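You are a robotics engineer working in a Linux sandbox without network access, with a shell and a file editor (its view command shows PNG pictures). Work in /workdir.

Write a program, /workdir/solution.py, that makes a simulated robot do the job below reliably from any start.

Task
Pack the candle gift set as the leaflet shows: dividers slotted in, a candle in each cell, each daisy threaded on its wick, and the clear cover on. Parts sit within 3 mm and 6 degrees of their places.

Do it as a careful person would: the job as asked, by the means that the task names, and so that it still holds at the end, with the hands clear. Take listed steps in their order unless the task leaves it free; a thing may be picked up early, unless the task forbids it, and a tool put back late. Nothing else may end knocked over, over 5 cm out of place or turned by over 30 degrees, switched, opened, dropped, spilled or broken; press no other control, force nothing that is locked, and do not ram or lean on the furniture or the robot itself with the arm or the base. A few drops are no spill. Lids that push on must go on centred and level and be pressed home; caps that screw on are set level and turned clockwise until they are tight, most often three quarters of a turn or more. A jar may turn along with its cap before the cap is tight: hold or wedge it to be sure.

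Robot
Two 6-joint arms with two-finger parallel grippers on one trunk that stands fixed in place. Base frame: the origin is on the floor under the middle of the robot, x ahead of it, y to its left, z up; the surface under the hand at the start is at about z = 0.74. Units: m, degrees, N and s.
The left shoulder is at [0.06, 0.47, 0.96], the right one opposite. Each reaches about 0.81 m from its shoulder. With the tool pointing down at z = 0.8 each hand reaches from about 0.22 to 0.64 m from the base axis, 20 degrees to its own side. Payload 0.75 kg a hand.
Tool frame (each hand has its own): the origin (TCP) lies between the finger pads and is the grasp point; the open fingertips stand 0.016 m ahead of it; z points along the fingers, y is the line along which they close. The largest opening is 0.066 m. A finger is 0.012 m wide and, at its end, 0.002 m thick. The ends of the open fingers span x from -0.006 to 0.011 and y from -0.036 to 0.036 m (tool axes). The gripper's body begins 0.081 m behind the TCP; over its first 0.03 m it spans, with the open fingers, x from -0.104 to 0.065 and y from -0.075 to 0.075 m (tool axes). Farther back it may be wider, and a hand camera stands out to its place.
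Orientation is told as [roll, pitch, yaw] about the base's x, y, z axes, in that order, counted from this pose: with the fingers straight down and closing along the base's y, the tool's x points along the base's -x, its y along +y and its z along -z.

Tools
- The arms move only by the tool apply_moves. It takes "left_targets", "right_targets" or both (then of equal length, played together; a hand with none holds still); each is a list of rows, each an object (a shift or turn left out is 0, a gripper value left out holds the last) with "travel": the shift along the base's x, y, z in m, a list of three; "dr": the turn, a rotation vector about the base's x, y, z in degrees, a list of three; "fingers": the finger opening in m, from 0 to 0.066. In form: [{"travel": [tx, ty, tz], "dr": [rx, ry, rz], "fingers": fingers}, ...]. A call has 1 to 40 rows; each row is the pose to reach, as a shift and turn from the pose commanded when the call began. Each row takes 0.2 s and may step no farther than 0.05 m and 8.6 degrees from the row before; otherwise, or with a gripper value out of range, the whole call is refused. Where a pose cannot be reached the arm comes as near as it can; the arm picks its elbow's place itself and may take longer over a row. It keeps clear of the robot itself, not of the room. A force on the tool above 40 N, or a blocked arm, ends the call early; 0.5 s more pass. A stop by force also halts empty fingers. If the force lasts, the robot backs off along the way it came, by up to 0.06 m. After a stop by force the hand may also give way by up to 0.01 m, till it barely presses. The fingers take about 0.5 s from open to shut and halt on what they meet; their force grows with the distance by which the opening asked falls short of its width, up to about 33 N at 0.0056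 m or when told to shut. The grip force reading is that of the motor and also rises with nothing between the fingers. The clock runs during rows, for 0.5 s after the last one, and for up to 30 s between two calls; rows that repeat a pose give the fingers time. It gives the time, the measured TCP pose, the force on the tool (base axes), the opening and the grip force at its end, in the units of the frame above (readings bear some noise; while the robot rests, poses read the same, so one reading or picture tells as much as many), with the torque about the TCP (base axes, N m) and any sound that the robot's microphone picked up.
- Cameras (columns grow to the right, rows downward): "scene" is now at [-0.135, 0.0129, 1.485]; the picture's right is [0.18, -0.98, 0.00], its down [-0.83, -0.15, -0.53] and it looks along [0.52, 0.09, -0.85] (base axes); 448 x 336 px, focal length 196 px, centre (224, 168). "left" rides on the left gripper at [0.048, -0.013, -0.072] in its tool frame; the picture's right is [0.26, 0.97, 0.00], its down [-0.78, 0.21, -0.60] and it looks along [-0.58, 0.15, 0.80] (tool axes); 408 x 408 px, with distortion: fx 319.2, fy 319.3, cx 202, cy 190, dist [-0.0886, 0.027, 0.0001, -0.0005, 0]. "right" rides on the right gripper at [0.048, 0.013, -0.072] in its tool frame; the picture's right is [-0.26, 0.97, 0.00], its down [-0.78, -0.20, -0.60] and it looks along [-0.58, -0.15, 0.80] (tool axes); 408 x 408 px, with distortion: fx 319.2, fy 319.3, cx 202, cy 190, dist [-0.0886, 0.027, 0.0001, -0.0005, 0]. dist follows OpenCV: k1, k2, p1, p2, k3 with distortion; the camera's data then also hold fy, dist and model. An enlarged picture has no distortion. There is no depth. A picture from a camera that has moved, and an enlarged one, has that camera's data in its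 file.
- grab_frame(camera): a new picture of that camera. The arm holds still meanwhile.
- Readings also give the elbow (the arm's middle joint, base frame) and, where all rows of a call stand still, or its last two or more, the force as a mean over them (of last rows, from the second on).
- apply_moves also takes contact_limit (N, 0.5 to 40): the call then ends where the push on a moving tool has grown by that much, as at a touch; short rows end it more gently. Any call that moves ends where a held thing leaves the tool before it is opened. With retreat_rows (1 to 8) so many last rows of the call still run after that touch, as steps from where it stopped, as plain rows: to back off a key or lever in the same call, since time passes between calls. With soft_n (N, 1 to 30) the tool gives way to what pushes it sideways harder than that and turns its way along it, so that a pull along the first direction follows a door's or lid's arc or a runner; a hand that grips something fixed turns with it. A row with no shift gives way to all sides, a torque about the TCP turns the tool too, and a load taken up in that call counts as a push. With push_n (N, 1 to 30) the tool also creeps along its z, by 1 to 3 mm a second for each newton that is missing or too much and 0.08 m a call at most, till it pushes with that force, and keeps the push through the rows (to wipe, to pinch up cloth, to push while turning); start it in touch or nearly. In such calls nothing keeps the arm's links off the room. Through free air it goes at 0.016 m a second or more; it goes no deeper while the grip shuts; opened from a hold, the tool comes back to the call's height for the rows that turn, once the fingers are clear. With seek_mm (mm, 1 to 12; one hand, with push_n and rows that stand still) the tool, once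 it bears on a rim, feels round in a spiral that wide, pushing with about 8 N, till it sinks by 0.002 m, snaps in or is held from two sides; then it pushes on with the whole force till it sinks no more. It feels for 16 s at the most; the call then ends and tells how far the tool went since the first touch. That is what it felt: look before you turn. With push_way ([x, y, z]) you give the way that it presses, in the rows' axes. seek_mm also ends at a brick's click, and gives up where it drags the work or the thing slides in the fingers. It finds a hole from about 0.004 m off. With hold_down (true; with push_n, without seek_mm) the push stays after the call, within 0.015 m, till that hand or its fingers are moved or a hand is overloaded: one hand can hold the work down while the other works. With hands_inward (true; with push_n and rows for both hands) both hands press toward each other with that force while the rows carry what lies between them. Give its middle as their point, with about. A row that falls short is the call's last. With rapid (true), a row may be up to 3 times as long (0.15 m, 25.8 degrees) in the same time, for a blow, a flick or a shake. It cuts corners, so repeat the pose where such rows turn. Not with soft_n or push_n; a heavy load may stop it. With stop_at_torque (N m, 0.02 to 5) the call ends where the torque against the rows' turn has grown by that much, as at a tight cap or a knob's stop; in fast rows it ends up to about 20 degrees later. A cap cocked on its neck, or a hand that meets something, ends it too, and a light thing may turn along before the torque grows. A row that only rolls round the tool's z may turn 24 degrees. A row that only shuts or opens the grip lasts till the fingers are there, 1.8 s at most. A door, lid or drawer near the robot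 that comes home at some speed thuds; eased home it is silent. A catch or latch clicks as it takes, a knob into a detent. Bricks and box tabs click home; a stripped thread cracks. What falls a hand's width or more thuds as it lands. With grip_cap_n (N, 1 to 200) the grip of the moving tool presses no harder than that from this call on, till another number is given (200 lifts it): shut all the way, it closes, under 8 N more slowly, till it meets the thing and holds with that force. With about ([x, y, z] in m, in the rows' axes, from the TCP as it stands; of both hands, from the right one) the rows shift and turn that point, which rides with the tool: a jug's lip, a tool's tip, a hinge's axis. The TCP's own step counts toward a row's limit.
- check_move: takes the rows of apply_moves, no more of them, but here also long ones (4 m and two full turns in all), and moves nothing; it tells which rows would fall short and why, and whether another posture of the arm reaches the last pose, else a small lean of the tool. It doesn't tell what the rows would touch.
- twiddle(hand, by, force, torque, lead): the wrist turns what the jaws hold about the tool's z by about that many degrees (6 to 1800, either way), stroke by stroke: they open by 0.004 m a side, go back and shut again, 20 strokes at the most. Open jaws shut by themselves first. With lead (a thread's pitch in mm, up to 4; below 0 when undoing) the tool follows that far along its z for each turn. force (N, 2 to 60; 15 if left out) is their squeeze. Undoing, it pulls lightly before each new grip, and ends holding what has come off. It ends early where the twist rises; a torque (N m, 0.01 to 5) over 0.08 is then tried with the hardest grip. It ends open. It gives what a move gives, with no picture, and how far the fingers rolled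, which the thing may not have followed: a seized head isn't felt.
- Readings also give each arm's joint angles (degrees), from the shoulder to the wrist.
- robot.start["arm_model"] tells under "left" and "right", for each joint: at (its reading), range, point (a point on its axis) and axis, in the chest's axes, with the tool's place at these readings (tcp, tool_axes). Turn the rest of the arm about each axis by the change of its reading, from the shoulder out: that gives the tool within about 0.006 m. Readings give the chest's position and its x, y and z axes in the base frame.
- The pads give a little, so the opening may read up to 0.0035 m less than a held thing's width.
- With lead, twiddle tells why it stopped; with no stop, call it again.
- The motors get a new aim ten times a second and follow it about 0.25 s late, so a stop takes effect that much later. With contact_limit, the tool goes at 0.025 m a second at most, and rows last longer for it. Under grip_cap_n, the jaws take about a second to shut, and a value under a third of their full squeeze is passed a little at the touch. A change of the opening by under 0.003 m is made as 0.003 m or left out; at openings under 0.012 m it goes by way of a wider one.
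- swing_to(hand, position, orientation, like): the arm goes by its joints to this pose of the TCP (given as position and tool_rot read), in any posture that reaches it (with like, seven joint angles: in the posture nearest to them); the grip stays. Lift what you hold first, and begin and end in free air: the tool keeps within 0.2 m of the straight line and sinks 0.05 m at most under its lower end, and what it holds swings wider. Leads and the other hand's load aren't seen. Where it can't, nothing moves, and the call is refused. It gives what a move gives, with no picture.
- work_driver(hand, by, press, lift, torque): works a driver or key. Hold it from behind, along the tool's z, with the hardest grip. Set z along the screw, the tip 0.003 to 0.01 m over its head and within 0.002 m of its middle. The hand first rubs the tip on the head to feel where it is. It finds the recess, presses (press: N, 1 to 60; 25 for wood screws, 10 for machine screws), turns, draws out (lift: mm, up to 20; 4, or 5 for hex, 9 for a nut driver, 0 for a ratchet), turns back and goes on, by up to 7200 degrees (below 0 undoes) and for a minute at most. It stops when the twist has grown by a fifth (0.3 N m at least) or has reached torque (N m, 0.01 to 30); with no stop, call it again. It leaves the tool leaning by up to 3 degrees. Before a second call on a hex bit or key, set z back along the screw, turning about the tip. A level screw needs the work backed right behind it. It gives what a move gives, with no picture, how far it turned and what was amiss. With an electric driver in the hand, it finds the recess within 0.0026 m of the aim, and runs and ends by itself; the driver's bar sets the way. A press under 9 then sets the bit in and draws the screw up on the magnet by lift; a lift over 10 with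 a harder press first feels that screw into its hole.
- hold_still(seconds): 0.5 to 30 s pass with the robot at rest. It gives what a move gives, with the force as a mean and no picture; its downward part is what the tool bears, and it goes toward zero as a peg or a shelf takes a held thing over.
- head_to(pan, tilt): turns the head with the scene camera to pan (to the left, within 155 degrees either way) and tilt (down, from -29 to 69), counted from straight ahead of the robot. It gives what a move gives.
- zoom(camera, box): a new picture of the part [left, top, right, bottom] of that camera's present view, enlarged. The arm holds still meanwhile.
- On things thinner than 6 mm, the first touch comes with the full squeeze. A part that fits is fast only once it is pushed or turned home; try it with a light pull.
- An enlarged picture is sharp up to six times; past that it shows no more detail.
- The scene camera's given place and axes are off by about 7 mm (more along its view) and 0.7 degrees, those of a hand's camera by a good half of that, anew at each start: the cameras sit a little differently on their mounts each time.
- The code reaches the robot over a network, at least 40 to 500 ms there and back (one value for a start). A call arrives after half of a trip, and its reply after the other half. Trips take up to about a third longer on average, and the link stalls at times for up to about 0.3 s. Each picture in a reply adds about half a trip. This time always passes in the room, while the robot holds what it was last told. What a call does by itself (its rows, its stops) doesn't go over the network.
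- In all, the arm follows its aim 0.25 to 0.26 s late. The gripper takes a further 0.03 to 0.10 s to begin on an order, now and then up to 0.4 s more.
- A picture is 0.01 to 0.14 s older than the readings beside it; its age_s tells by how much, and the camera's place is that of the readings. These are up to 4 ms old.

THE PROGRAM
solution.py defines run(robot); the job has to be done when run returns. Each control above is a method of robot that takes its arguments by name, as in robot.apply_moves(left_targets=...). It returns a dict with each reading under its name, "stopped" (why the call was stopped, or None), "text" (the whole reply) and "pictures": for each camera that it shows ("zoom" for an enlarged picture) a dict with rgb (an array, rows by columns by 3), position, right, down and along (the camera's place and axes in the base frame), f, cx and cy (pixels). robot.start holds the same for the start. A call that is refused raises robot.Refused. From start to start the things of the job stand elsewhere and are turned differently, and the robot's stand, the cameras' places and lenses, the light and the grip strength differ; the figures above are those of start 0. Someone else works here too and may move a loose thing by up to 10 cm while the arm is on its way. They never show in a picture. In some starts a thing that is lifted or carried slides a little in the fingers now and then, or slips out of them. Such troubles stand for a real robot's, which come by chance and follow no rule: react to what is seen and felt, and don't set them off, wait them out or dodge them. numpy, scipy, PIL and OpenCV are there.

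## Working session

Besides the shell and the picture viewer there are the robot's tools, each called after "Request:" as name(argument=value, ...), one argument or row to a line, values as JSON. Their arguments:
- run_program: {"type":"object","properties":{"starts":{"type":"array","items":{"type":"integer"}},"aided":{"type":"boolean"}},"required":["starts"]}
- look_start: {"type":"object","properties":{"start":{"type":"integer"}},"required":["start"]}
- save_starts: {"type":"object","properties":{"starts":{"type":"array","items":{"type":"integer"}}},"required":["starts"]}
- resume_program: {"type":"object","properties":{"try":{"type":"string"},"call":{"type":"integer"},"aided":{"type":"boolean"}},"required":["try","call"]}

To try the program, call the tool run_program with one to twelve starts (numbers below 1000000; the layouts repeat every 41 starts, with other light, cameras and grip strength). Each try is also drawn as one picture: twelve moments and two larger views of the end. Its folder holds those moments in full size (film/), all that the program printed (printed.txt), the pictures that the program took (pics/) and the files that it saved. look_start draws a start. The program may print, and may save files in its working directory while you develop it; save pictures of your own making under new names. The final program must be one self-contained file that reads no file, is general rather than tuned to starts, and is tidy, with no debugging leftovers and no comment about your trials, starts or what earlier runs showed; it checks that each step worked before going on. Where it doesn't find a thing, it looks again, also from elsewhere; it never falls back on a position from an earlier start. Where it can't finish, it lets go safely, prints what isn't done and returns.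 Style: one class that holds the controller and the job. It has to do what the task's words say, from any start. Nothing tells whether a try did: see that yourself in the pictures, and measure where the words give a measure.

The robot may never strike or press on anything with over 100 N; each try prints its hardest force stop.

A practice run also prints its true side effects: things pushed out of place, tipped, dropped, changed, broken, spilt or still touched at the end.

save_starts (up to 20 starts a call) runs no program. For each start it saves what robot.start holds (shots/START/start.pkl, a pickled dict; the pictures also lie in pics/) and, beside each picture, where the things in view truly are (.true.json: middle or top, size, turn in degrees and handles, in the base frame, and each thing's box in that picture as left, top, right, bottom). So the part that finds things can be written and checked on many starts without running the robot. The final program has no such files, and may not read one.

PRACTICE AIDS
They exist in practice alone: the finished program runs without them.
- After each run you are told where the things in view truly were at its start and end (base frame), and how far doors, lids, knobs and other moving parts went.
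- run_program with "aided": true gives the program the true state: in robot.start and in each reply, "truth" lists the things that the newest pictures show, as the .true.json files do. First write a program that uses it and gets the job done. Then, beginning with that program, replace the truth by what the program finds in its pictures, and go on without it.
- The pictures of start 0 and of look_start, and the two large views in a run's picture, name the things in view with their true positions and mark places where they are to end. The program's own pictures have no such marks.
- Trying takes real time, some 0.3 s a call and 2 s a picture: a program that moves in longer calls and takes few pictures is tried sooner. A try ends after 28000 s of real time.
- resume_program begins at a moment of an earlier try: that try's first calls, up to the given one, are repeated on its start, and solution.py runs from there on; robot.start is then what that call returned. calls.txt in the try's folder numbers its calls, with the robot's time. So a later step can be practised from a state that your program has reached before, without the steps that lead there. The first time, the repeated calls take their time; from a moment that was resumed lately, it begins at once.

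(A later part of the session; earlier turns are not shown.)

```bash
cd /workdir && cat src/g_job.py
```

```text
    # ------------------------------------------------------------------------ picking up

    def put_pose(self, arm, thing, grasp, end, strict=True):
        kind = KINDS[thing.kind]
        tools = [twisted(shifted(end, max(kind.release, 0) * UP), spin) @ grasp for spin in kind.spins]
        return best_pose(arm, tools, kind.loose, self.obstacles(thing), kind.hover, strict)

    def plan(self, arms, thing, start, end):
        """The best arm and grasp to take a thing from one pose to another; flat grasps are for fallen things."""
        kind, points, plans = KINDS[thing.kind], self.obstacles(thing), []
        for arm, grasp in product(arms, kind.grasps):
            put = (tilt_of(grasp) > 130 or tilt_of(start) > 10) and self.put_pose(arm, thing, grasp, end)
            tools = [twisted(start, spin) @ grasp for spin in kind.spins]
            if pick := put and best_pose(arm, tools, kind.opening, points, 0.045):
                merit = pick.merit + put.merit - 4e-5 * (180 - tilt_of(grasp))
                plans.append(Bag(arm=arm, thing=thing, grasp=inv(start) @ pick.tool, end=end,
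                                 tools=[pick.tool, put.tool], merit=merit))
        return max(plans, key=lambda plan: plan.merit, default=None)

    def free_spots(self, thing, arms):
        """Free places on the board that the arms reach, the best first and well apart."""
        spots = carry(self.board, lattice(np.arange(-0.195, 0.07, 0.015), np.arange(-0.375, 0.38, 0.015), 0))
        room = norm(spots[:, None, :2] - self.obstacles(thing)[:, :2], axis=2).min(1)
        ranges = np.array([norm(spots - arm.shoulder, axis=1) for arm in arms])
        merit = np.minimum(room, 0.045) - 0.3 * np.abs(ranges - np.clip(ranges, 0.5, 0.6)).sum(0) - 0.01 * ranges.max(0)
        chosen = []
        for k in np.argsort(-merit):
            apart = all(norm(spots[k] - spot) > 0.03 for spot in chosen)
            if apart and room[k] > 0.028 and self.ground(spots[k]) == BOARD:
                chosen.append(spots[k])
        return [pose(spot) for spot in chosen[:8]]

    def relay(self, thing, end):
        """A plan to set a thing down within reach of its place, or else upright, or else so that it can be stood up."""
        fetchers = sorted(self.arms, key=lambda arm: norm(thing.pose[:3, 3] - arm.shoulder))
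        placer = min(self.arms, key=lambda arm: norm(end[:3, 3] - arm.shoulder))
        for fetcher in fetchers if thing.kind in ("candle", "daisy") else ():
            for spot in self.free_spots(thing, (fetcher, placer)):
                plan = self.plan([fetcher], thing, thing.pose, spot)
                if plan and self.plan([placer], thing, spot, end):
                    return plan
            spots = self.free_spots(thing, [fetcher]) if tilt_of(thing.pose) > 10 else []
            for spot in spots:
                if plan := self.plan([fetcher], thing, thing.pose, spot):
                    return plan
            for spot, swing in product(spots[:3], (0, 30, -30, 60, -60)) if thing.kind == "candle" else ():
                rest = shifted(lying(heading(fetcher.shoulder - spot[:3, 3]) + swing), spot[:3, 3])
                plan = self.plan([fetcher], thing, thing.pose, rest)
                if plan and self.plan([fetcher], thing, rest, spot):
                    return plan
        return None

    def holds(self, arm):
        """Whether the hand still holds its thing; one that has slipped out is forgotten."""
        if arm.held and not KINDS[arm.held.kind].widths[0] < arm.opening < KINDS[arm.held.kind].widths[1]:
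            self.trace("LOST", arm, arm.tool)
            arm.held = None
        return arm.held is not None

    def withdraw(self, arm, opening):
        """Let go and rise. Fingers that cannot open are caught in something: they give way, and try again higher up."""
        for _ in range(3):
            self.grip(arm, opening)
            self.trace("opened", arm, arm.tool)
            if arm.opening > opening - 0.001:
                break
            self.grip(arm, max(arm.opening - 0.003, 0))
            self.straight(arm, shifted(arm.tool, 0.007 * UP))
        self.straight(arm, shifted(arm.tool, 0.02 * UP))
        self.straight(arm, raised(arm, stepped(arm.tool, (0, 0, -0.03, 0, 0, 0)), 0), fingers=WIDE)

    def size_up(self, plan):
        """Look at a thing from just short of the grasp; gives the plan for it as it truly lies, or None."""
        arm, thing, kind = plan.arm, plan.thing, KINDS[plan.thing.kind]
        self.park(self.other(arm))
        for _ in range(3):
            before, middle = thing.pose, carry(thing.pose, kind.middle)
            if not self.travel(arm, raised(arm, stepped(before @ plan.grasp, (0, 0, -0.05, 0, 0, 0)), 0), WIDE):
                break
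            if not (self.locate([self.look(arm, middle, kind.radius)], thing, 0.005)
                    or self.locate([self.look(arm)], thing, 0.015)):
                break
            thing.pose = untwisted(thing.pose, before) if len(kind.spins) > 2 else thing.pose
            if norm(carry(thing.pose, kind.middle) - middle) < 0.006 and norm(step_between(before, thing.pose)[3:]) < 8:
                return plan
            if not (plan := self.plan([arm], thing, thing.pose, plan.end)):
                break
        return None

    def pick(self, plan):
        """Take a thing and lift it."""
        arm, thing, kind = plan.arm, plan.thing, KINDS[plan.thing.kind]
        tool = thing.pose @ plan.grasp
        arrived = self.straight(arm, tool, 0.012, kind.opening) and norm((arm.tool - tool)[:3, 3]) < 0.007
        self.trace("at grasp", arm, tool)
        if arrived:
            self.grip(arm, 0, grip_cap_n=kind.force)
            self.trace("gripped", arm, tool)
            thing.in_hand, thing.source, arm.held = inv(arm.tool) @ thing.pose, thing.pose, thing
            thing.in_hand[1, 3] -= carry(thing.in_hand, plan.grasp[:3, 3])[1]
        if not self.holds(arm):
            self.withdraw(arm, kind.opening)
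            return False
        self.straight(arm, shifted(arm.tool, 0.03 * UP))
        self.trace("lifted", arm, shifted(tool, 0.03 * UP))
        return self.holds(arm)

    # ------------------------------------------------------------------------ putting down

    def sight(self, arm, end, goal):
        """Bring the held thing over its place, and look at both."""
        thing, kind = arm.held, KINDS[arm.held.kind]
        put = self.put_pose(arm, thing, inv(thing.in_hand), end, False)
        if put is None:
            return False
        hover = shifted(put.tool, kind.hover * UP)
        if goal and goal.base:      # the wick has to show beside the daisy
            hover = raised(arm, shifted(put.tool, end[:3, 3] - carry(put.tool, (0.018, 0, 0.068))), 0)
        if not (self.travel(arm, hover) and self.holds(arm)):
            return False
        self.trace("hover", arm, hover)
        view = self.look(arm)
        if goal is None:
            self.locate_held(arm, [view])
            return True
        if not goal.base:
            seen, views = self.locate_tray(view), self.side_views(arm, goal)
            return (seen or any(side.sure for side in views)) and self.locate_held(arm, [view] + views)
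        if not self.locate_held(arm, [view]):
            return False
        self.locate_tray(view)
        return self.misplacement(goal.base.thing, self.place_of(goal.base), [view]) < 0.006

    def side_views(self, arm, goal):
        """The hand's own camera sees too little of a divider or of the cover."""
        return self.watch([self.other(arm)], arm.tool) if goal and goal.colour in ("card", "ribbon") else []

    def line_up(self, arm, end, goal):
        """Hold the thing just above its place, and look whether it is truly there."""
        thing, kind = arm.held, KINDS[arm.held.kind]
        tolerance = kind.tolerance if goal or thing.colour == "card" else 0.003
        for _ in range(4):
            gate = shifted(matching(end, thing), kind.gate * UP)
            if not (self.approach(arm, gate @ inv(thing.in_hand), thing.in_hand[:3, 3], tolerance) and self.holds(arm)):
                return False
            self.trace("gate", arm, gate @ inv(thing.in_hand))
            self.locate_held(arm, [self.look(arm)] + self.side_views(arm, goal))
            miss = step_between(gate, thing.pose)
            self.trace("lined", (miss * [1e3, 1e3, 1e3, 1, 1, 1]).round(1))
            if np.abs(miss[:2]).max() < tolerance + 0.0007 and norm(miss[3:5]) < 2.5:
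                return True
        return False

    def deliver(self, arm, end, goal=None):
        """Put the held thing in its goal, or down on the board, and tell whether it was let go."""
        thing, kind = arm.held, KINDS[arm.held.kind]
        if not self.sight(arm, end, goal):
            return False
        end, release = (self.place_of(goal), kind.release) if goal else (end, min(kind.release, 0))
        if not self.line_up(arm, end, goal):
            return False
        if (depth := (thing.pose - end)[2, 3] - release) > 0.0015:
            self.sink(arm, depth)
        if not self.holds(arm):
            return False
        self.trace("sunk", arm, shifted(arm.tool, (end - thing.pose)[:3, 3]))
        if views := self.side_views(arm, goal):
            self.locate_held(arm, [self.look(arm)] + views)
        proud = (carry(thing.pose, kind.cloud) - carry(matching(end, thing), kind.cloud))[:, 2].max()
        self.trace("seated", (step_between(matching(end, thing), thing.pose) * [1e3, 1e3, 1e3, 1, 1, 1]).round(1))
        if proud > max(release, 0) + kind.proud:
            self.straight(arm, shifted(arm.tool, kind.hover * UP))
            return False
        arm.held = None
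        self.withdraw(arm, kind.loose)
        return True

    def put_back(self, arm):
        """Set the held thing down where it was taken from: by sight, or else by the arm's readings alone."""
        if self.holds(arm) and not self.deliver(arm, arm.held.source) and self.holds(arm):
            thing, kind = arm.held, KINDS[arm.held.kind]
            tool = thing.source @ inv(thing.in_hand)
            self.travel(arm, shifted(tool, 0.03 * UP))
            self.straight(arm, tool, 0.008)
            arm.held = None
            self.withdraw(arm, kind.loose)

    def confirm(self, arm, goal, thing, slack=0.0):
        """Look at a thing in its place, and count it as packed if it sits well there.

        Where a threaded daisy is off its cell's middle, its candle has to be set right again.
        """
        view = self.look(arm)
        self.locate_tray(view)
        if goal.base:
            thing.pose = matching(self.place_of(goal), thing)
            self.misplacement(goal.base.thing, self.place_of(goal.base), [view])
        miss = self.misplacement(thing, self.place_of(goal), [view] + self.side_views(arm, goal))
        self.trace("confirm", round(miss * 1e3, 1), (step_between(matching(self.tray @ goal.place, thing), thing.pose) * [1e3, 1e3, 1e3, 1, 1, 1]).round(1))
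        if miss < min(KINDS[goal.kind].within + slack, 0.0028):
            goal.thing = thing
            if goal.base and norm((thing.pose - self.tray @ goal.place)[:2, 3]) > 0.0026:
                goal.base.thing = None
        return goal.thing is thing

    # ------------------------------------------------------------------------ the whole job

    def choose(self, goal):
        """A plan that takes a thing to a goal or to a spot from which it can get there, or that clears the place."""
        end = self.place_of(goal)
        loose = [thing for thing in self.things if not self.packed(thing)]
        things = [thing for thing in self.near(end, goal.kind, 0.04) if among(thing, loose)]
        things = things or [thing for thing in loose if (thing.kind, thing.colour) == (goal.kind, goal.colour)]
        things.sort(key=lambda thing: (tilt_of(thing.pose) > 10, norm((thing.pose - end)[:3, 3])))
        shift = goal.tries // 2 % max(len(things), 1)
        for thing in things[shift:] + things[:shift]:
            if plan := thing.colour == goal.colour and self.plan(self.arms, thing, thing.pose, end):
                return plan, True
            if plan := self.relay(thing, end):
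                return plan, False
        return None, False

    def carry_out(self, plan, goal):
        """Take a thing to its goal or, without one, to the plan's spot, and tell whether that worked."""
        arm, thing = plan.arm, plan.thing
        self.trace("plan", thing.kind, thing.colour, arm.hand, "direct" if goal else "relay", grid_of(self.board, thing.pose[:3, 3]), round(tilt_of(thing.pose)))
        if not (plan := self.size_up(plan)):
            return False
        if goal and norm((thing.pose - plan.end)[:3, 3]) < 0.005 and self.confirm(arm, goal, thing):
            return True
        if not self.pick(plan):
            return False
        for attempt in range(4):
            if self.deliver(arm, self.place_of(goal) if goal else plan.end, goal):
                return not goal or self.confirm(arm, goal, thing, 0.0002 * goal.tries)
            if not self.holds(arm):
                return False
            if attempt == 1:
                self.find_tray()
        self.put_back(arm)
        return False

    def pack(self, kinds):
        """Bring all things of some kinds to their places, in the leaflet's order."""
        self.survey()
        while goals := [goal for goal in self.goals if goal.kind in kinds and not goal.thing]:
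            goal = min((goal for goal in goals if goal.kind == goals[0].kind), key=lambda goal: goal.tries)
            self.moves += 1
            if goal.tries >= TRIES or self.moves > MOVES:
                raise RuntimeError(f"a {goal.kind} could not be brought to its place")
            self.trace("move")
            plan, direct = self.choose(goal)
            if not (plan and self.carry_out(plan, goal if direct else None)):
                self.trace("FAILED", goal.kind, goal.colour, goal.tries)
                goal.tries += 1
                if plan:
                    plan.arm.failures += plan.tools
                self.survey(None if goal.tries % 3 else goal.kind)

    def prepare(self):
        for arm in self.arms:
            self.swing(arm, self.rest_pose(arm))
        if not any(self.find_board(pan) for pan in (6, 20, -8)):
            raise RuntimeError("the work board was not found")
        for arm in self.arms:
            self.learn_arm(arm)
            self.park(arm)

    def run(self):
        try:
            self.prepare()
            for stage in range(2, len(KINDS) + 1):
                self.pack(list(KINDS)[:stage])
        except (RuntimeError, self.robot.Refused) as trouble:
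            print("Stopped:", trouble)
        for arm in self.arms if self.board is not None else ():
            try:
                self.put_back(arm)
                self.park(arm)
            except self.robot.Refused as trouble:
                print(f"The {arm.hand} hand could not be taken clear:", trouble)
        undone = [f"{goal.colour} {goal.kind}" for goal in self.goals if not goal.thing]
        print("Not packed: " + ", ".join(undone) if undone else "The gift set is packed.")


def run(robot):
    CandlePacker(robot).run()
```

```bash
cd /workdir && cat score.py && cat dev/full.py && cat dev/base.py | head -120 && ls runs/044_start100
```

```text
import sys,glob,pickle,re,numpy as np
for run in sorted(glob.glob('/workdir/runs/%s*'%sys.argv[1])):
    log=open(run+'/log.txt').read();o=[]
    try: T=pickle.load(open(run+'/final.pk','rb'))
    except Exception: T=[]
    ld=[t for t in T if t['name']=='long divider'];sd=[t for t in T if t['name']=='short divider']
    if len(sd)==3 and ld:
        c=np.mean([t['centre'] for t in sd+ld],0);P=np.array(sorted([t['centre'] for t in sd],key=lambda p:p[1]));a=np.arctan2(P[0,0]-P[2,0],P[2,1]-P[0,1])
        R=np.array([[np.cos(a),-np.sin(a)],[np.sin(a),np.cos(a)]])
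        for kind,z in (('candle',.0175),('daisy',.0365)):
            e=[]
            for t in T:
                if kind in t['name']:
                    p=(np.array(t['centre'])-c)[:2]@R;q=np.array([np.sign(p[0])*.031,np.clip(np.round((p[1]-.031)/.062),-2,1)*.062+.031])
                    e.append('%.1f%s'%(1e3*np.linalg.norm(p-q),'!' if abs(t['centre'][2]-c[2]-z)>.002 or t['tilt']>3 else ''))
            o.append(kind+' '+' '.join(e))
        o+=['cover %s %s t%s'%(((np.array(t['centre'])-c)*1e3).round(1),round((t['yaw']-np.degrees(a)+45)%90-45,1),t['tilt']) for t in T if 'cover' in t['name']]
        o.append('div z%s'%[int(t['centre'][2]*1e3+.5)-771 for t in ld+sd])
    print(run.split('/')[-1],re.findall(r'END t\d+',log),'STOP',log.count('STOP'),'LOST',log.count('LOST'),'FAILED',re.findall(r'FAILED (\w+)',log));print('    ',' | '.join(o))
def run(robot):
    s=Dev(robot);t=time.process_time()
    try: s.run()
    except Exception:
        import traceback;say(traceback.format_exc());print(traceback.format_exc()[-600:])
    say('END t%.0f'%s.robot.t);print('t%.0f cpu %.0f'%(s.robot.t,time.process_time()-t),'tries',[g.tries for g in s.goals]);final_truth(s)
import pickle,time
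LOG=open('log.txt','w')
def say(*a,**k): print(*a,file=LOG,flush=True)
np.set_printoptions(precision=2,suppress=True,linewidth=220)
MM=np.array([1e3,1e3,1e3,1,1,1])
STATE=None
class Spy:
    def __init__(s,robot):
        s.r=robot;s.start=robot.start;s.Refused=robot.Refused;s.calls=0;s.last=None;s.pic=None;s.truth=robot.start.get('truth');s.t=0
    def __getattr__(s,name):
        f=getattr(s.r,name)
        def call(**k):
            r=f(**k);s.calls+=1;s.last=r;s.t=r.get('time_s',s.t)
            if r.get('pictures'): s.pic=list(r['pictures'].values())[-1]
            if r.get('truth'): s.truth=r['truth']
            if 'out of reach' in r.get('text',''): say('   SHORT call',s.calls,[l[:260] for l in r['text'].splitlines() if 'out of reach' in l])
            if r.get('stopped'): say('   STOP call',s.calls,r['stopped'],'|',[(k,v) for k,v in r.items() if 'opening' in k or 'sound' in k or 'grip' in k])
            return r
        return call
class Dev(CandlePacker):
    n=0;tag=''
    def __init__(s,robot):
        if STATE:
            import zlib,base64
            s.__dict__.update(pickle.loads(zlib.decompress(base64.b64decode(STATE))));s.robot=Spy(robot);s.robot.calls=s.__dict__.get('call',0)
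        else: super().__init__(Spy(robot))
    def checkpoint(s):
        s.call=s.robot.calls
        for v in [s.head]+[a.lens for a in s.arms]: v.rgb=v.tone=v.slopes=v.grain=None;v.free=v.free.astype(np.uint8)
        pickle.dump({k:v for k,v in s.__dict__.items() if k!='robot'},open(f'state{s.call:04d}.pk','wb'))
    def keep(s,view,arm=None):
        d=dict(picture=s.robot.pic,pose=view.pose,free=view.free.astype(bool),truth=s.robot.truth,call=s.robot.calls,board=s.board,tray=s.tray,tag=s.tag)
        if arm: d.update(tool=arm.tool,joints=arm.joints,opening=arm.opening,mount=arm.mount,hand=arm.hand)
        view.name=f'{s.n:03d}';pickle.dump(d,open(f'v{s.n:03d}_{arm.hand if arm else "scene"}{s.tag}.pkl','wb'));s.n+=1;return view
    def look(s,arm,*a,**k): return s.keep(super().look(arm,*a,**k),arm)
    def overlook(s,*a,**k): return s.keep(super().overlook(*a,**k))
    quiet=False
    def survey(s,*a):
        s.quiet=True;t=time.process_time();super().survey(*a);s.quiet=False;say('  survey cpu %.0f'%(time.process_time()-t))
    def trace(s,what,*a):
        if what=='try' and s.quiet: s.tried=a;return
        if what=='move': s.checkpoint();say('--- c%d t%.0f'%(s.robot.calls,s.robot.t))
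        elif what=='surveyed':
            say(' surveyed t%.0f'%s.robot.t,*['%s.%s%s%s'%(t.kind[:2],t.colour[:2],tuple(grid_of(s.board,t.pose[:3,3])[:2].astype(int).tolist()),'T%d'%tilt_of(t.pose) if tilt_of(t.pose)>5 else '') for t in s.things if not s.packed(t)],'lack',s.lacking('candle'),s.lacking('daisy'),s.lacking('cover'))
        elif what=='watch':
            say('  watch',a[0].name,'%.2f'%a[1],a[2],a[3],a[4]*MM)
        elif what=='study':
            arm,view,model,found,sightings=a
            if VERBOSE>1: say(view.name,arm.hand,step_between(s.board,found.pose)*MM,'share %.2f'%found.share,found.count,np.array([x.strain for x in sightings]).round(),flush=True)
        elif what=='miss': say('     miss',a[0]*1e3,a[1],flush=True)
        elif isinstance(a[0],Bag) and hasattr(a[0],'hand'):
            arm,tool=a;w=arm.hand+'_';l=s.robot.last
            say(f'  c{s.robot.calls} t{s.robot.t:.0f} {arm.hand} {what}',(arm.tool-tool)[:3,3]*1e3,tool[:3,:3]@step_between(tool,arm.tool)[3:],'lean %.0f'%(180-tilt_of(tool)),'open %.1f'%(arm.opening*1e3),l.get(w+'grip_force'),l.get(w+'wrist_force'),flush=True)
        elif isinstance(a[0],Bag) and hasattr(a[0],'rgb'):
            view,model,start,found=a[:4]
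            if not (len(a)>6 and a[6]) and not (s.quiet and what=='locate'): say(f'  v{view.name} {what} %.2f'%found.share,found.count,(found.pose-start)[:3,3]*1e3,start[:3,:3]@step_between(start,found.pose)[3:],flush=True)
            s.m=getattr(s,'m',0)+1;pickle.dump(dict(what=what,view=view.name,start=start,found=found.pose,share=found.share,free=np.packbits(view.free>0.5),more=a[4:],tried=getattr(s,'tried',0)),open(f'g{s.m:03d}_v{view.name}_{what}.pkl','wb'));cv2.imwrite(f'f{s.m:03d}_v{view.name}_{what}.jpg',draw(view,model,found.pose),[cv2.IMWRITE_JPEG_QUALITY,92])
        else: say(' ',what,*a,flush=True)
VERBOSE=1
def draw(v,model,T):
    im=(v.rgb*(0.7+0.3*v.free[...,None])).astype(np.uint8)
    p,px,n,ch=usable_edges(v,model,T)
    if len(p):
        off=edge_offsets(v,px,n,ch,max(2,0.0004/pixel_size(v,T[:3,3])))
        for a,o in zip(px,off): cv2.circle(im,(int(a[0]*16),int(a[1]*16)),12,(0,255,0) if abs(o)<max(.7,.00024/pixel_size(v,T[:3,3])) else (255,0,0),-1,cv2.LINE_AA,4)
    return np.ascontiguousarray((im[::-1,::-1] if len(im)==408 else im)[...,::-1])
KIND=lambda n:'candle' if 'candle' in n else 'daisy' if 'daisy' in n else 'cover' if 'cover' in n else n
def grid_of(board,p): return (carry(inv(board),p)*1e3).round()

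def final_truth(s):
    if not s.robot.start.get('truth') or s.tray is None: return
    T={}
    for p,r in (((0,-.07,.04),.09),((0,.07,.04),.09),((-.069,0,.02),.01),((0,0,.1),.01)):
        s.overlook(carry(s.tray,p),r)
        for t in s.robot.truth or []: T[(t['name'],tuple(t['centre']))]=t
    s.look(s.left,carry(s.tray,(0,0,.1)),.01)
    for t in s.robot.truth or []: T[(t['name'],tuple(t['centre']))]=t
    pickle.dump(list(T.values()),open('final.pk','wb'))
calls.txt
f001_v001_board.jpg
f002_v020_tray.jpg
f003_v025_locate.jpg
f004_v025_locate.jpg
f005_v026_locate.jpg
f006_v025_locate.jpg
f007_v031_locate.jpg
f008_v029_locate.jpg
f009_v025_locate.jpg
f010_v029_locate.jpg
f011_v025_locate.jpg
f012_v024_locate.jpg
f013_v029_locate.jpg
f014_v028_locate.jpg
f015_v028_locate.jpg
f016_v026_locate.jpg
f017_v025_locate.jpg
f018_v025_locate.jpg
f019_v030_locate.jpg
f020_v025_locate.jpg
f021_v026_locate.jpg
f022_v032_locate.jpg
f023_v033_tray.jpg
f024_v033_held.jpg
f025_v034_held.jpg
f026_v035_held.jpg
f027_v036_held.jpg
f028_v037_held.jpg
f029_v038_held.jpg
f030_v041_held.jpg
f031_v039_held.jpg
f032_v040_held.jpg
f033_v042_tray.jpg
f034_v042_locate.jpg
f035_v043_locate.jpg
f036_v044_locate.jpg
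f037_v045_locate.jpg
f038_v046_tray.jpg
f039_v046_held.jpg
f040_v047_held.jpg
f041_v048_held.jpg
f042_v049_held.jpg
f043_v050_held.jpg
f044_v051_held.jpg
f045_v054_held.jpg
f046_v052_held.jpg
f047_v053_held.jpg
f048_v055_tray.jpg
f049_v055_locate.jpg
f050_v056_locate.jpg
f051_v057_locate.jpg
f052_v058_locate.jpg
f053_v059_tray.jpg
f054_v059_held.jpg
f055_v060_held.jpg
f056_v061_held.jpg
f057_v062_held.jpg
f058_v063_held.jpg
f059_v064_held.jpg
f060_v067_held.jpg
f061_v065_held.jpg
f062_v066_held.jpg
f063_v068_tray.jpg
f064_v068_locate.jpg
f065_v069_locate.jpg
f066_v070_locate.jpg
f067_v071_locate.jpg
f068_v072_tray.jpg
f069_v072_held.jpg
f070_v073_held.jpg
f071_v074_held.jpg
f072_v075_held.jpg
f073_v076_held.jpg
f074_v077_held.jpg
f075_v080_held.jpg
f076_v078_held.jpg
f077_v079_held.jpg
f078_v081_tray.jpg
f079_v081_locate.jpg
f080_v082_locate.jpg
f081_v083_locate.jpg
f082_v084_tray.jpg
f083_v089_locate.jpg
f084_v090_locate.jpg
f085_v089_locate.jpg
f086_v089_locate.jpg
f087_v090_locate.jpg
f088_v089_locate.jpg
f089_v089_locate.jpg
f090_v088_locate.jpg
f091_v094_locate.jpg
f092_v092_locate.jpg
f093_v089_locate.jpg
f094_v095_locate.jpg
f095_v093_locate.jpg
f096_v093_locate.jpg
f097_v092_locate.jpg
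f098_v096_locate.jpg
f099_v097_held.jpg
f100_v098_held.jpg
f101_v099_locate.jpg
f102_v100_tray.jpg
f103_v100_held.jpg
f104_v101_held.jpg
f105_v102_tray.jpg
f106_v102_locate.jpg
f107_v103_tray.jpg
f108_v108_locate.jpg
f109_v109_locate.jpg
f110_v108_locate.jpg
f111_v108_locate.jpg
f112_v109_locate.jpg
f113_v108_locate.jpg
f114_v108_locate.jpg
f115_v107_locate.jpg
f116_v113_locate.jpg
f117_v111_locate.jpg
f118_v108_locate.jpg
f119_v112_locate.jpg
f120_v114_locate.jpg
f121_v112_locate.jpg
f122_v111_locate.jpg
f123_v115_locate.jpg
f124_v116_tray.jpg
f125_v116_held.jpg
f126_v117_held.jpg
f127_v118_tray.jpg
f128_v118_locate.jpg
f129_v119_locate.jpg
f130_v120_tray.jpg
f131_v120_held.jpg
f132_v121_held.jpg
f133_v122_tray.jpg
f134_v122_locate.jpg
f135_v123_locate.jpg
f136_v124_tray.jpg
f137_v124_held.jpg
f138_v125_held.jpg
f139_v126_tray.jpg
f140_v126_locate.jpg
f141_v127_locate.jpg
f142_v128_tray.jpg
f143_v128_held.jpg
f144_v129_held.jpg
f145_v130_tray.jpg
f146_v130_locate.jpg
f147_v131_locate.jpg
f148_v132_held.jpg
f149_v133_held.jpg
f150_v134_locate.jpg
f151_v135_tray.jpg
f152_v135_held.jpg
f153_v136_held.jpg
f154_v137_tray.jpg
f155_v137_locate.jpg
f156_v138_tray.jpg
f157_v138_locate.jpg
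f158_v138_locate.jpg
f159_v138_locate.jpg
f160_v138_locate.jpg
f161_v143_locate.jpg
f162_v144_locate.jpg
f163_v143_locate.jpg
f164_v143_locate.jpg
f165_v144_locate.jpg
f166_v142_locate.jpg
f167_v148_locate.jpg
f168_v148_locate.jpg
f169_v147_locate.jpg
f170_v149_locate.jpg
f171_v146_locate.jpg
f172_v150_locate.jpg
f173_v151_tray.jpg
f174_v151_held.jpg
f175_v152_held.jpg
f176_v153_tray.jpg
f177_v153_locate.jpg
f178_v154_tray.jpg
f179_v154_locate.jpg
f180_v154_locate.jpg
f181_v154_locate.jpg
f182_v154_locate.jpg
f183_v159_locate.jpg
f184_v160_locate.jpg
f185_v159_locate.jpg
f186_v159_locate.jpg
f187_v160_locate.jpg
f188_v158_locate.jpg
f189_v164_locate.jpg
f190_v163_locate.jpg
f191_v164_locate.jpg
f192_v165_locate.jpg
f193_v162_locate.jpg
f194_v166_locate.jpg
f195_v167_tray.jpg
f196_v167_heldw.jpg
f197_v168_held.jpg
f198_v169_tray.jpg
f199_v169_locate.jpg
f200_v170_locate.jpg
f201_v171_held.jpg
f202_v172_held.jpg
f203_v173_locate.jpg
f204_v174_tray.jpg
f205_v174_held.jpg
f206_v175_held.jpg
f207_v176_tray.jpg
f208_v176_locate.jpg
f209_v177_locate.jpg
f210_v178_tray.jpg
f211_v178_held.jpg
f212_v179_heldw.jpg
f213_v180_tray.jpg
f214_v180_locate.jpg
f215_v181_locate.jpg
f216_v182_held.jpg
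f217_v183_held.jpg
f218_v184_locate.jpg
f219_v185_tray.jpg
f220_v185_held.jpg
f221_v186_held.jpg
f222_v187_tray.jpg
f223_v187_locate.jpg
f224_v188_tray.jpg
f225_v188_locate.jpg
f226_v188_locate.jpg
f227_v188_locate.jpg
f228_v188_locate.jpg
f229_v188_locate.jpg
f230_v188_locate.jpg
f231_v188_locate.jpg
f232_v188_locate.jpg
f233_v193_locate.jpg
f234_v194_locate.jpg
f235_v193_locate.jpg
f236_v193_locate.jpg
f237_v194_locate.jpg
f238_v198_locate.jpg
f239_v199_locate.jpg
f240_v200_locate.jpg
f241_v201_held.jpg
f242_v201_tray.jpg
f243_v201_locate.jpg
f244_v202_held.jpg
f245_v203_tray.jpg
f246_v203_locate.jpg
f247_v203_locate.jpg
f248_v204_locate.jpg
f249_v205_held.jpg
f250_v205_tray.jpg
f251_v205_locate.jpg
f252_v206_held.jpg
f253_v207_tray.jpg
f254_v207_locate.jpg
f255_v207_locate.jpg
f256_v208_locate.jpg
f257_v209_held.jpg
f258_v209_tray.jpg
f259_v209_locate.jpg
f260_v210_held.jpg
f261_v211_tray.jpg
f262_v211_locate.jpg
f263_v211_locate.jpg
f264_v212_locate.jpg
f265_v213_held.jpg
f266_v213_tray.jpg
f267_v213_locate.jpg
f268_v214_held.jpg
f269_v215_tray.jpg
f270_v215_locate.jpg
f271_v215_locate.jpg
f272_v216_locate.jpg
f273_v217_held.jpg
f274_v217_tray.jpg
f275_v217_locate.jpg
f276_v218_held.jpg
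f277_v219_tray.jpg
f278_v219_locate.jpg
f279_v219_locate.jpg
f280_v220_locate.jpg
f281_v221_held.jpg
f282_v221_tray.jpg
f283_v221_locate.jpg
f284_v222_held.jpg
f285_v223_tray.jpg
f286_v223_locate.jpg
f287_v223_locate.jpg
f288_v224_tray.jpg
f289_v224_locate.jpg
f290_v224_locate.jpg
f291_v224_locate.jpg
f292_v224_locate.jpg
f293_v224_locate.jpg
f294_v224_locate.jpg
f295_v224_locate.jpg
f296_v224_locate.jpg
f297_v235_locate.jpg
f298_v236_locate.jpg
f299_v237_tray.jpg
f300_v237_held.jpg
f301_v238_held.jpg
f302_v239_held.jpg
f303_v240_held.jpg
f304_v241_held.jpg
f305_v242_held.jpg
f306_v245_held.jpg
f307_v243_held.jpg
f308_v244_held.jpg
f309_v246_tray.jpg
f310_v246_locate.jpg
f311_v247_locate.jpg
f312_v248_locate.jpg
film
film.png
final.pk
g001_v001_board.pkl
g002_v020_tray.pkl
g003_v025_locate.pkl
g004_v025_locate.pkl
g005_v026_locate.pkl
g006_v025_locate.pkl
g007_v031_locate.pkl
g008_v029_locate.pkl
g009_v025_locate.pkl
g010_v029_locate.pkl
g011_v025_locate.pkl
g012_v024_locate.pkl
g013_v029_locate.pkl
g014_v028_locate.pkl
g015_v028_locate.pkl
g016_v026_locate.pkl
g017_v025_locate.pkl
g018_v025_locate.pkl
g019_v030_locate.pkl
g020_v025_locate.pkl
g021_v026_locate.pkl
g022_v032_locate.pkl
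g023_v033_tray.pkl
g024_v033_held.pkl
g025_v034_held.pkl
g026_v035_held.pkl
g027_v036_held.pkl
g028_v037_held.pkl
g029_v038_held.pkl
g030_v041_held.pkl
g031_v039_held.pkl
g032_v040_held.pkl
g033_v042_tray.pkl
g034_v042_locate.pkl
g035_v043_locate.pkl
g036_v044_locate.pkl
g037_v045_locate.pkl
g038_v046_tray.pkl
g039_v046_held.pkl
g040_v047_held.pkl
g041_v048_held.pkl
g042_v049_held.pkl
g043_v050_held.pkl
g044_v051_held.pkl
g045_v054_held.pkl
g046_v052_held.pkl
g047_v053_held.pkl
g048_v055_tray.pkl
g049_v055_locate.pkl
g050_v056_locate.pkl
g051_v057_locate.pkl
g052_v058_locate.pkl
g053_v059_tray.pkl
g054_v059_held.pkl
g055_v060_held.pkl
g056_v061_held.pkl
g057_v062_held.pkl
g058_v063_held.pkl
g059_v064_held.pkl
g060_v067_held.pkl
g061_v065_held.pkl
g062_v066_held.pkl
g063_v068_tray.pkl
g064_v068_locate.pkl
g065_v069_locate.pkl
g066_v070_locate.pkl
g067_v071_locate.pkl
g068_v072_tray.pkl
g069_v072_held.pkl
g070_v073_held.pkl
g071_v074_held.pkl
g072_v075_held.pkl
g073_v076_held.pkl
g074_v077_held.pkl
g075_v080_held.pkl
g076_v078_held.pkl
g077_v079_held.pkl
g078_v081_tray.pkl
g079_v081_locate.pkl
g080_v082_locate.pkl
g081_v083_locate.pkl
g082_v084_tray.pkl
g083_v089_locate.pkl
g084_v090_locate.pkl
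g085_v089_locate.pkl
g086_v089_locate.pkl
g087_v090_locate.pkl
g088_v089_locate.pkl
g089_v089_locate.pkl
g090_v088_locate.pkl
g091_v094_locate.pkl
g092_v092_locate.pkl
g093_v089_locate.pkl
g094_v095_locate.pkl
g095_v093_locate.pkl
g096_v093_locate.pkl
g097_v092_locate.pkl
g098_v096_locate.pkl
g099_v097_held.pkl
g100_v098_held.pkl
g101_v099_locate.pkl
g102_v100_tray.pkl
g103_v100_held.pkl
g104_v101_held.pkl
g105_v102_tray.pkl
g106_v102_locate.pkl
g107_v103_tray.pkl
g108_v108_locate.pkl
g109_v109_locate.pkl
g110_v108_locate.pkl
g111_v108_locate.pkl
g112_v109_locate.pkl
g113_v108_locate.pkl
g114_v108_locate.pkl
g115_v107_locate.pkl
g116_v113_locate.pkl
g117_v111_locate.pkl
g118_v108_locate.pkl
g119_v112_locate.pkl
g120_v114_locate.pkl
g121_v112_locate.pkl
g122_v111_locate.pkl
g123_v115_locate.pkl
g124_v116_tray.pkl
g125_v116_held.pkl
g126_v117_held.pkl
g127_v118_tray.pkl
g128_v118_locate.pkl
g129_v119_locate.pkl
g130_v120_tray.pkl
g131_v120_held.pkl
g132_v121_held.pkl
g133_v122_tray.pkl
g134_v122_locate.pkl
g135_v123_locate.pkl
g136_v124_tray.pkl
g137_v124_held.pkl
g138_v125_held.pkl
g139_v126_tray.pkl
g140_v126_locate.pkl
g141_v127_locate.pkl
g142_v128_tray.pkl
g143_v128_held.pkl
g144_v129_held.pkl
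g145_v130_tray.pkl
g146_v130_locate.pkl
g147_v131_locate.pkl
g148_v132_held.pkl
g149_v133_held.pkl
g150_v134_locate.pkl
g151_v135_tray.pkl
g152_v135_held.pkl
g153_v136_held.pkl
g154_v137_tray.pkl
g155_v137_locate.pkl
g156_v138_tray.pkl
g157_v138_locate.pkl
g158_v138_locate.pkl
g159_v138_locate.pkl
g160_v138_locate.pkl
g161_v143_locate.pkl
g162_v144_locate.pkl
g163_v143_locate.pkl
g164_v143_locate.pkl
g165_v144_locate.pkl
g166_v142_locate.pkl
g167_v148_locate.pkl
g168_v148_locate.pkl
g169_v147_locate.pkl
g170_v149_locate.pkl
g171_v146_locate.pkl
g172_v150_locate.pkl
g173_v151_tray.pkl
g174_v151_held.pkl
g175_v152_held.pkl
g176_v153_tray.pkl
g177_v153_locate.pkl
g178_v154_tray.pkl
g179_v154_locate.pkl
g180_v154_locate.pkl
g181_v154_locate.pkl
g182_v154_locate.pkl
g183_v159_locate.pkl
g184_v160_locate.pkl
g185_v159_locate.pkl
g186_v159_locate.pkl
g187_v160_locate.pkl
g188_v158_locate.pkl
g189_v164_locate.pkl
g190_v163_locate.pkl
g191_v164_locate.pkl
g192_v165_locate.pkl
g193_v162_locate.pkl
g194_v166_locate.pkl
g195_v167_tray.pkl
g196_v167_heldw.pkl
g197_v168_held.pkl
g198_v169_tray.pkl
g199_v169_locate.pkl
g200_v170_locate.pkl
g201_v171_held.pkl
g202_v172_held.pkl
g203_v173_locate.pkl
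g204_v174_tray.pkl
g205_v174_held.pkl
g206_v175_held.pkl
g207_v176_tray.pkl
g208_v176_locate.pkl
g209_v177_locate.pkl
g210_v178_tray.pkl
g211_v178_held.pkl
g212_v179_heldw.pkl
g213_v180_tray.pkl
g214_v180_locate.pkl
g215_v181_locate.pkl
g216_v182_held.pkl
g217_v183_held.pkl
g218_v184_locate.pkl
g219_v185_tray.pkl
g220_v185_held.pkl
g221_v186_held.pkl
g222_v187_tray.pkl
g223_v187_locate.pkl
g224_v188_tray.pkl
g225_v188_locate.pkl
g226_v188_locate.pkl
g227_v188_locate.pkl
g228_v188_locate.pkl
g229_v188_locate.pkl
g230_v188_locate.pkl
g231_v188_locate.pkl
g232_v188_locate.pkl
g233_v193_locate.pkl
g234_v194_locate.pkl
g235_v193_locate.pkl
g236_v193_locate.pkl
g237_v194_locate.pkl
g238_v198_locate.pkl
g239_v199_locate.pkl
g240_v200_locate.pkl
g241_v201_held.pkl
g242_v201_tray.pkl
g243_v201_locate.pkl
g244_v202_held.pkl
g245_v203_tray.pkl
g246_v203_locate.pkl
g247_v203_locate.pkl
g248_v204_locate.pkl
g249_v205_held.pkl
g250_v205_tray.pkl
g251_v205_locate.pkl
g252_v206_held.pkl
g253_v207_tray.pkl
g254_v207_locate.pkl
g255_v207_locate.pkl
g256_v208_locate.pkl
g257_v209_held.pkl
g258_v209_tray.pkl
g259_v209_locate.pkl
g260_v210_held.pkl
g261_v211_tray.pkl
g262_v211_locate.pkl
g263_v211_locate.pkl
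g264_v212_locate.pkl
g265_v213_held.pkl
g266_v213_tray.pkl
g267_v213_locate.pkl
g268_v214_held.pkl
g269_v215_tray.pkl
g270_v215_locate.pkl
g271_v215_locate.pkl
g272_v216_locate.pkl
g273_v217_held.pkl
g274_v217_tray.pkl
g275_v217_locate.pkl
g276_v218_held.pkl
g277_v219_tray.pkl
g278_v219_locate.pkl
g279_v219_locate.pkl
g280_v220_locate.pkl
g281_v221_held.pkl
g282_v221_tray.pkl
g283_v221_locate.pkl
g284_v222_held.pkl
g285_v223_tray.pkl
g286_v223_locate.pkl
g287_v223_locate.pkl
g288_v224_tray.pkl
g289_v224_locate.pkl
g290_v224_locate.pkl
g291_v224_locate.pkl
g292_v224_locate.pkl
g293_v224_locate.pkl
g294_v224_locate.pkl
g295_v224_locate.pkl
g296_v224_locate.pkl
g297_v235_locate.pkl
g298_v236_locate.pkl
g299_v237_tray.pkl
g300_v237_held.pkl
g301_v238_held.pkl
g302_v239_held.pkl
g303_v240_held.pkl
g304_v241_held.pkl
g305_v242_held.pkl
g306_v245_held.pkl
g307_v243_held.pkl
g308_v244_held.pkl
g309_v246_tray.pkl
g310_v246_locate.pkl
g311_v247_locate.pkl
g312_v248_locate.pkl
log.txt
pics
printed.txt
solution.py
state0055.pk
state0078.pk
state0104.pk
state0130.pk
state0167.pk
state0180.pk
state0211.pk
state0225.pk
state0242.pk
state0258.pk
state0271.pk
state0286.pk
state0315.pk
state0343.pk
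state0358.pk
state0373.pk
state0392.pk
state0408.pk
state0423.pk
state0453.pk
state0467.pk
state0481.pk
state0495.pk
state0511.pk
state0525.pk
state0553.pk
v000_scene.pkl
v001_scene.pkl
v002_scene.pkl
v003_left.pkl
v004_left.pkl
v005_left.pkl
v006_left.pkl
v007_left.pkl
v008_left.pkl
v009_left.pkl
v010_left.pkl
v011_right.pkl
v012_right.pkl
v013_right.pkl
v014_right.pkl
v015_right.pkl
v016_right.pkl
v017_right.pkl
v018_right.pkl
v019_right.pkl
v020_scene.pkl
v021_scene.pkl
v022_left.pkl
v023_right.pkl
v024_scene.pkl
v025_scene.pkl
v026_scene.pkl
v027_scene.pkl
v028_scene.pkl
v029_scene.pkl
v030_scene.pkl
v031_scene.pkl
v032_left.pkl
v033_left.pkl
v034_scene.pkl
v035_right.pkl
v036_left.pkl
v037_scene.pkl
v038_right.pkl
v039_scene.pkl
v040_right.pkl
v041_left.pkl
v042_left.pkl
v043_scene.pkl
v044_right.pkl
v045_left.pkl
v046_left.pkl
v047_scene.pkl
v048_right.pkl
v049_left.pkl
v050_scene.pkl
v051_right.pkl
v052_scene.pkl
v053_right.pkl
v054_left.pkl
v055_left.pkl
v056_scene.pkl
v057_right.pkl
v058_left.pkl
v059_left.pkl
v060_scene.pkl
v061_right.pkl
v062_left.pkl
v063_scene.pkl
v064_right.pkl
v065_scene.pkl
v066_right.pkl
v067_left.pkl
v068_left.pkl
v069_scene.pkl
v070_right.pkl
v071_left.pkl
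v072_left.pkl
v073_scene.pkl
v074_right.pkl
v075_left.pkl
v076_scene.pkl
v077_right.pkl
v078_scene.pkl
v079_right.pkl
v080_left.pkl
v081_left.pkl
v082_scene.pkl
v083_right.pkl
v084_scene.pkl
v085_scene.pkl
v086_left.pkl
v087_right.pkl
v088_scene.pkl
v089_scene.pkl
v090_scene.pkl
v091_scene.pkl
v092_scene.pkl
v093_scene.pkl
v094_scene.pkl
v095_scene.pkl
v096_right.pkl
v097_right.pkl
v098_right.pkl
v099_left.pkl
v100_left.pkl
v101_left.pkl
v102_left.pkl
v103_scene.pkl
v104_scene.pkl
v105_left.pkl
v106_right.pkl
v107_scene.pkl
v108_scene.pkl
v109_scene.pkl
v110_scene.pkl
v111_scene.pkl
v112_scene.pkl
v113_scene.pkl
v114_scene.pkl
v115_left.pkl
v116_left.pkl
v117_left.pkl
v118_left.pkl
v119_left.pkl
v120_left.pkl
v121_left.pkl
v122_left.pkl
v123_left.pkl
v124_left.pkl
v125_left.pkl
v126_left.pkl
v127_left.pkl
v128_left.pkl
v129_left.pkl
v130_left.pkl
v131_right.pkl
v132_right.pkl
v133_right.pkl
v134_left.pkl
v135_left.pkl
v136_left.pkl
v137_left.pkl
v138_scene.pkl
v139_scene.pkl
v140_left.pkl
v141_right.pkl
v142_scene.pkl
v143_scene.pkl
v144_scene.pkl
v145_scene.pkl
v146_scene.pkl
v147_scene.pkl
v148_scene.pkl
v149_scene.pkl
v150_left.pkl
v151_left.pkl
v152_left.pkl
v153_left.pkl
v154_scene.pkl
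v155_scene.pkl
v156_left.pkl
v157_right.pkl
v158_scene.pkl
v159_scene.pkl
v160_scene.pkl
v161_scene.pkl
v162_scene.pkl
v163_scene.pkl
v164_scene.pkl
v165_scene.pkl
v166_left.pkl
v167_left.pkl
v168_left.pkl
v169_left.pkl
v170_right.pkl
v171_right.pkl
v172_right.pkl
v173_left.pkl
v174_left.pkl
v175_left.pkl
v176_left.pkl
v177_left.pkl
v178_left.pkl
v179_left.pkl
v180_left.pkl
v181_right.pkl
v182_right.pkl
v183_right.pkl
v184_left.pkl
v185_left.pkl
v186_left.pkl
v187_left.pkl
v188_scene.pkl
v189_scene.pkl
v190_left.pkl
v191_right.pkl
v192_scene.pkl
v193_scene.pkl
v194_scene.pkl
v195_scene.pkl
v196_scene.pkl
v197_scene.pkl
v198_scene.pkl
v199_scene.pkl
v200_left.pkl
v201_left.pkl
v202_left.pkl
v203_left.pkl
v204_left.pkl
v205_left.pkl
v206_left.pkl
v207_left.pkl
v208_left.pkl
v209_left.pkl
v210_left.pkl
v211_left.pkl
v212_left.pkl
v213_left.pkl
v214_left.pkl
v215_left.pkl
v216_left.pkl
v217_left.pkl
v218_left.pkl
v219_left.pkl
v220_left.pkl
v221_left.pkl
v222_left.pkl
v223_left.pkl
v224_scene.pkl
v225_scene.pkl
v226_left.pkl
v227_right.pkl
v228_scene.pkl
v229_scene.pkl
v230_scene.pkl
v231_scene.pkl
v232_scene.pkl
v233_scene.pkl
v234_scene.pkl
v235_scene.pkl
v236_left.pkl
v237_left.pkl
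v238_scene.pkl
v239_right.pkl
v240_left.pkl
v241_scene.pkl
v242_right.pkl
v243_scene.pkl
v244_right.pkl
v245_left.pkl
v246_left.pkl
v247_scene.pkl
v248_right.pkl
v249_scene.pkl
v250_scene.pkl
v251_scene.pkl
v252_scene.pkl
v253_left.pkl
```

```bash
cd /workdir && cat build.py && for s in 100 101 142 82 84 85 88 93 94 95 98 99; do echo == $s; grep -a "confirm" runs/044_start$s/log.txt | tail -1 | cut -c1-250; done
```

```text
import sys,glob,pickle,zlib,base64
# build.py [dev files...] [state.pk] -> solution.py
text=''.join(open(f).read() for f in sorted(glob.glob('/workdir/src/*.py')))
if len(sys.argv)==1: text=''.join(l for l in text.splitlines(True) if 'self.trace(' not in l)
for f in sys.argv[1:]:
    if f.endswith('.pk'):
        d=pickle.load(open(f,'rb'))
        for v in [d['head']]+[a.lens for a in d['arms']]: v.rgb=v.tone=None
        text+='\nSTATE=%r\n'%base64.b64encode(zlib.compress(pickle.dumps(d)))
    else: text+='\n\n'+open(f).read()
open('/workdir/solution.py','w').write(text)
compile(text,'solution.py','exec'); print(len(text.splitlines()),'lines')
== 100
  confirm 0.4 [-0.3 -0.3 -0.   0.1 -0.1  0.5]
== 101
  confirm 0.6 [ 0.5 -0.4 -0.2  0.4 -0.1 -0.5]
== 142
  confirm 1.7 [ 1.3 -1.1 -0.1 -0.  -0.2  0. ]
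== 82
  confirm 1.4 [ 1.2 -0.7  0.1  0.1 -0.3 -0.2]
== 84
  confirm 0.8 [ 0.6 -0.5 -0.3  0.2 -0.3  0.3]
== 85
  confirm 1.0 [ 1.   0.2 -0.   0.2 -0.3 -0. ]
== 88
  confirm 0.3 [ 0.3 -0.  -0.2  0.1 -0.3  0.1]
== 93
  confirm 1.5 [ 1.  -1.1 -0.3 -0.2 -0.3 -0.5]
== 94
  confirm 1.3 [ 1.2 -0.4 -0.1  0.1 -0.1  0. ]
== 95
  confirm 1.5 [ 1.5 -0.1 -0.5 -0.  -0.  -0.1]
== 98
  confirm 1.4 [ 1.3  0.6 -0.3  0.3 -0.2  0.1]
== 99
  confirm 1.5 [ 0.8 -1.3 -0.1 -0.3 -0.3 -0.6]
```

```bash
cd /workdir && python3 - <<'E'
import pickle,glob
for r in sorted(glob.glob('runs/044*'))[:3]:
    T=pickle.load(open(r+'/final.pk','rb'))
    print(r,len(T),sorted(set(t['name'] for t in T)))
    for f in sorted(glob.glob(r+'/v*.pkl'))[-12:]:
        d=pickle.load(open(f,'rb'))
        print('  ',f.split('/')[-1],[(t['name'],t['centre'],t['yaw'],t['tilt']) for t in d['truth'] or [] if 'cover' in t['name'] or 'tray' in t['name'] or 'box' in t['name']], len(d['truth'] or []))
E
```

```text
runs/044_start100 17 ['ivory tulip candle', 'lilac tulip candle', 'long divider', 'orange wax daisy', 'pink wax daisy', 'short divider', 'teal wax daisy']
   v242_right.pkl [] 16
   v243_scene.pkl [] 16
   v244_right.pkl [] 16
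   v245_left.pkl [] 16
   v246_left.pkl [] 16
   v247_scene.pkl [] 16
   v248_right.pkl [] 16
   v249_scene.pkl [] 16
   v250_scene.pkl [] 16
   v251_scene.pkl [] 16
   v252_scene.pkl [] 16
   v253_left.pkl [] 16
runs/044_start101 17 ['ivory tulip candle', 'lilac tulip candle', 'long divider', 'orange wax daisy', 'pink wax daisy', 'short divider', 'teal wax daisy']
   v250_right.pkl [] 16
   v251_scene.pkl [] 16
   v252_right.pkl [] 16
   v253_left.pkl [] 16
   v254_left.pkl [] 16
   v255_scene.pkl [] 16
   v256_right.pkl [] 16
   v257_scene.pkl [] 16
   v258_scene.pkl [] 16
   v259_scene.pkl [] 16
   v260_scene.pkl [] 16
   v261_left.pkl [] 16
runs/044_start142 17 ['ivory tulip candle', 'lilac tulip candle', 'long divider', 'orange wax daisy', 'pink wax daisy', 'short divider', 'teal wax daisy']
   v213_right.pkl [] 16
   v214_scene.pkl [] 16
   v215_right.pkl [] 16
   v216_left.pkl [] 16
   v217_left.pkl [] 16
   v218_scene.pkl [] 16
   v219_right.pkl [] 16
   v220_scene.pkl [] 16
   v221_scene.pkl [] 16
   v222_scene.pkl [] 16
   v223_scene.pkl [] 16
   v224_left.pkl [] 16
```

View /workdir/runs/044_start142/film.png

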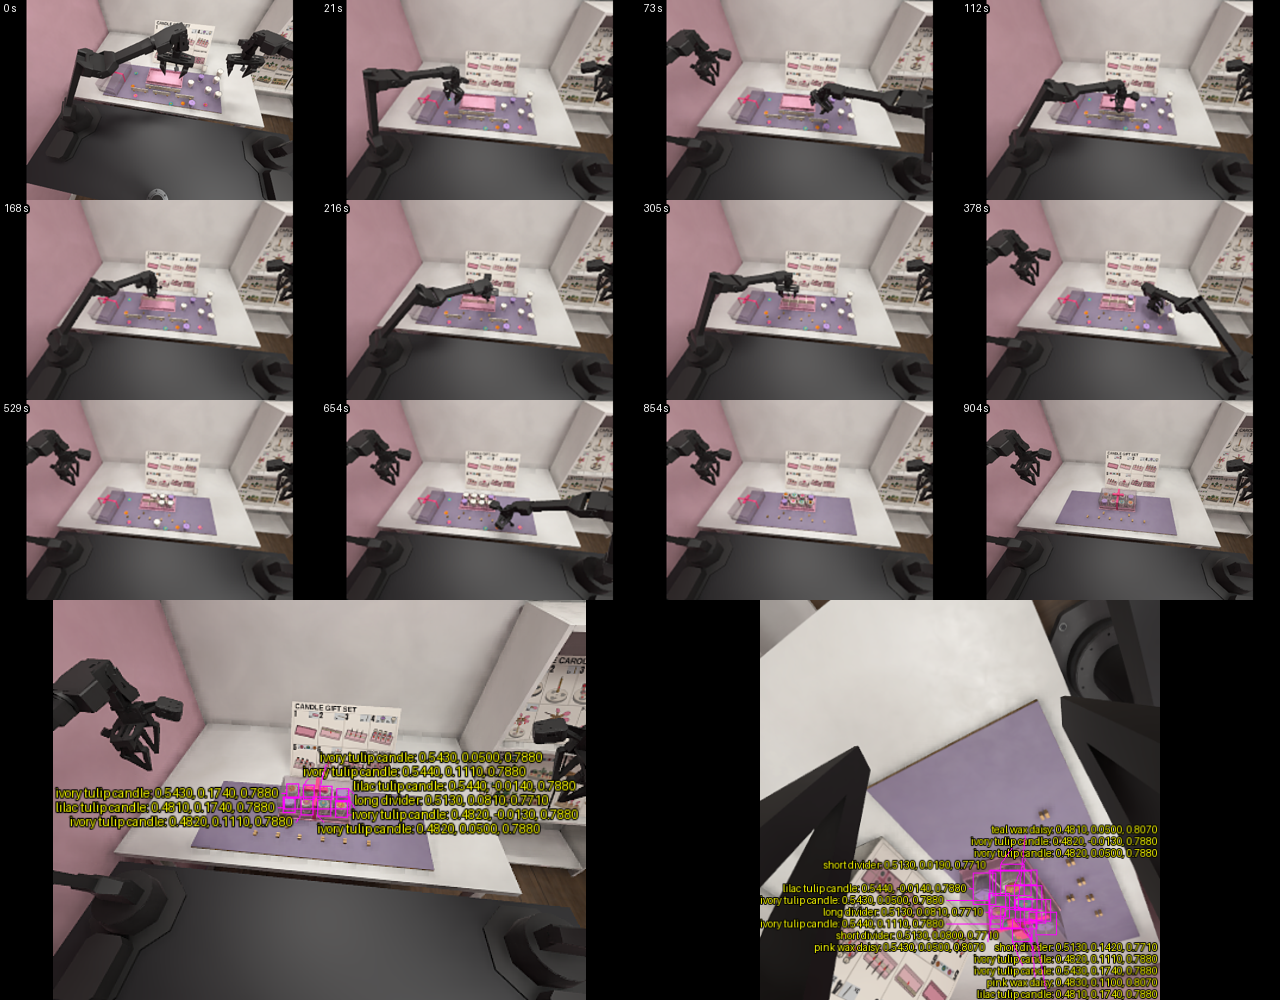

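```bash
cd /workdir && for s in 142 95 99; do tail -2 runs/044_start$s/calls.txt | cut -c1-200; done; cat > solution.py <<'E'
def run(robot):
    seen = {}
    for pan in (48, 52, 56, 60, 64, 68, 72, -30, -36, -42, -48, -54):
        robot.head_to(pan=pan, tilt=45)
        r = robot.grab_frame(camera="scene")
        for t in r.get("truth") or []:
            if "candle" not in t["name"] and "daisy" not in t["name"]:
                seen[t["name"], tuple(t["centre"])] = t
        if any("cover" in k[0] for k in seen):
            break
    for t in seen.values():
        print(t["name"], t["centre"], t["yaw"], t["tilt"])
E
```

```text
543 903.6 s zoom
544 903.9 s zoom
570 952.5 s zoom
571 952.8 s zoom
641 1087.4 s zoom
642 1087.6 s zoom
```

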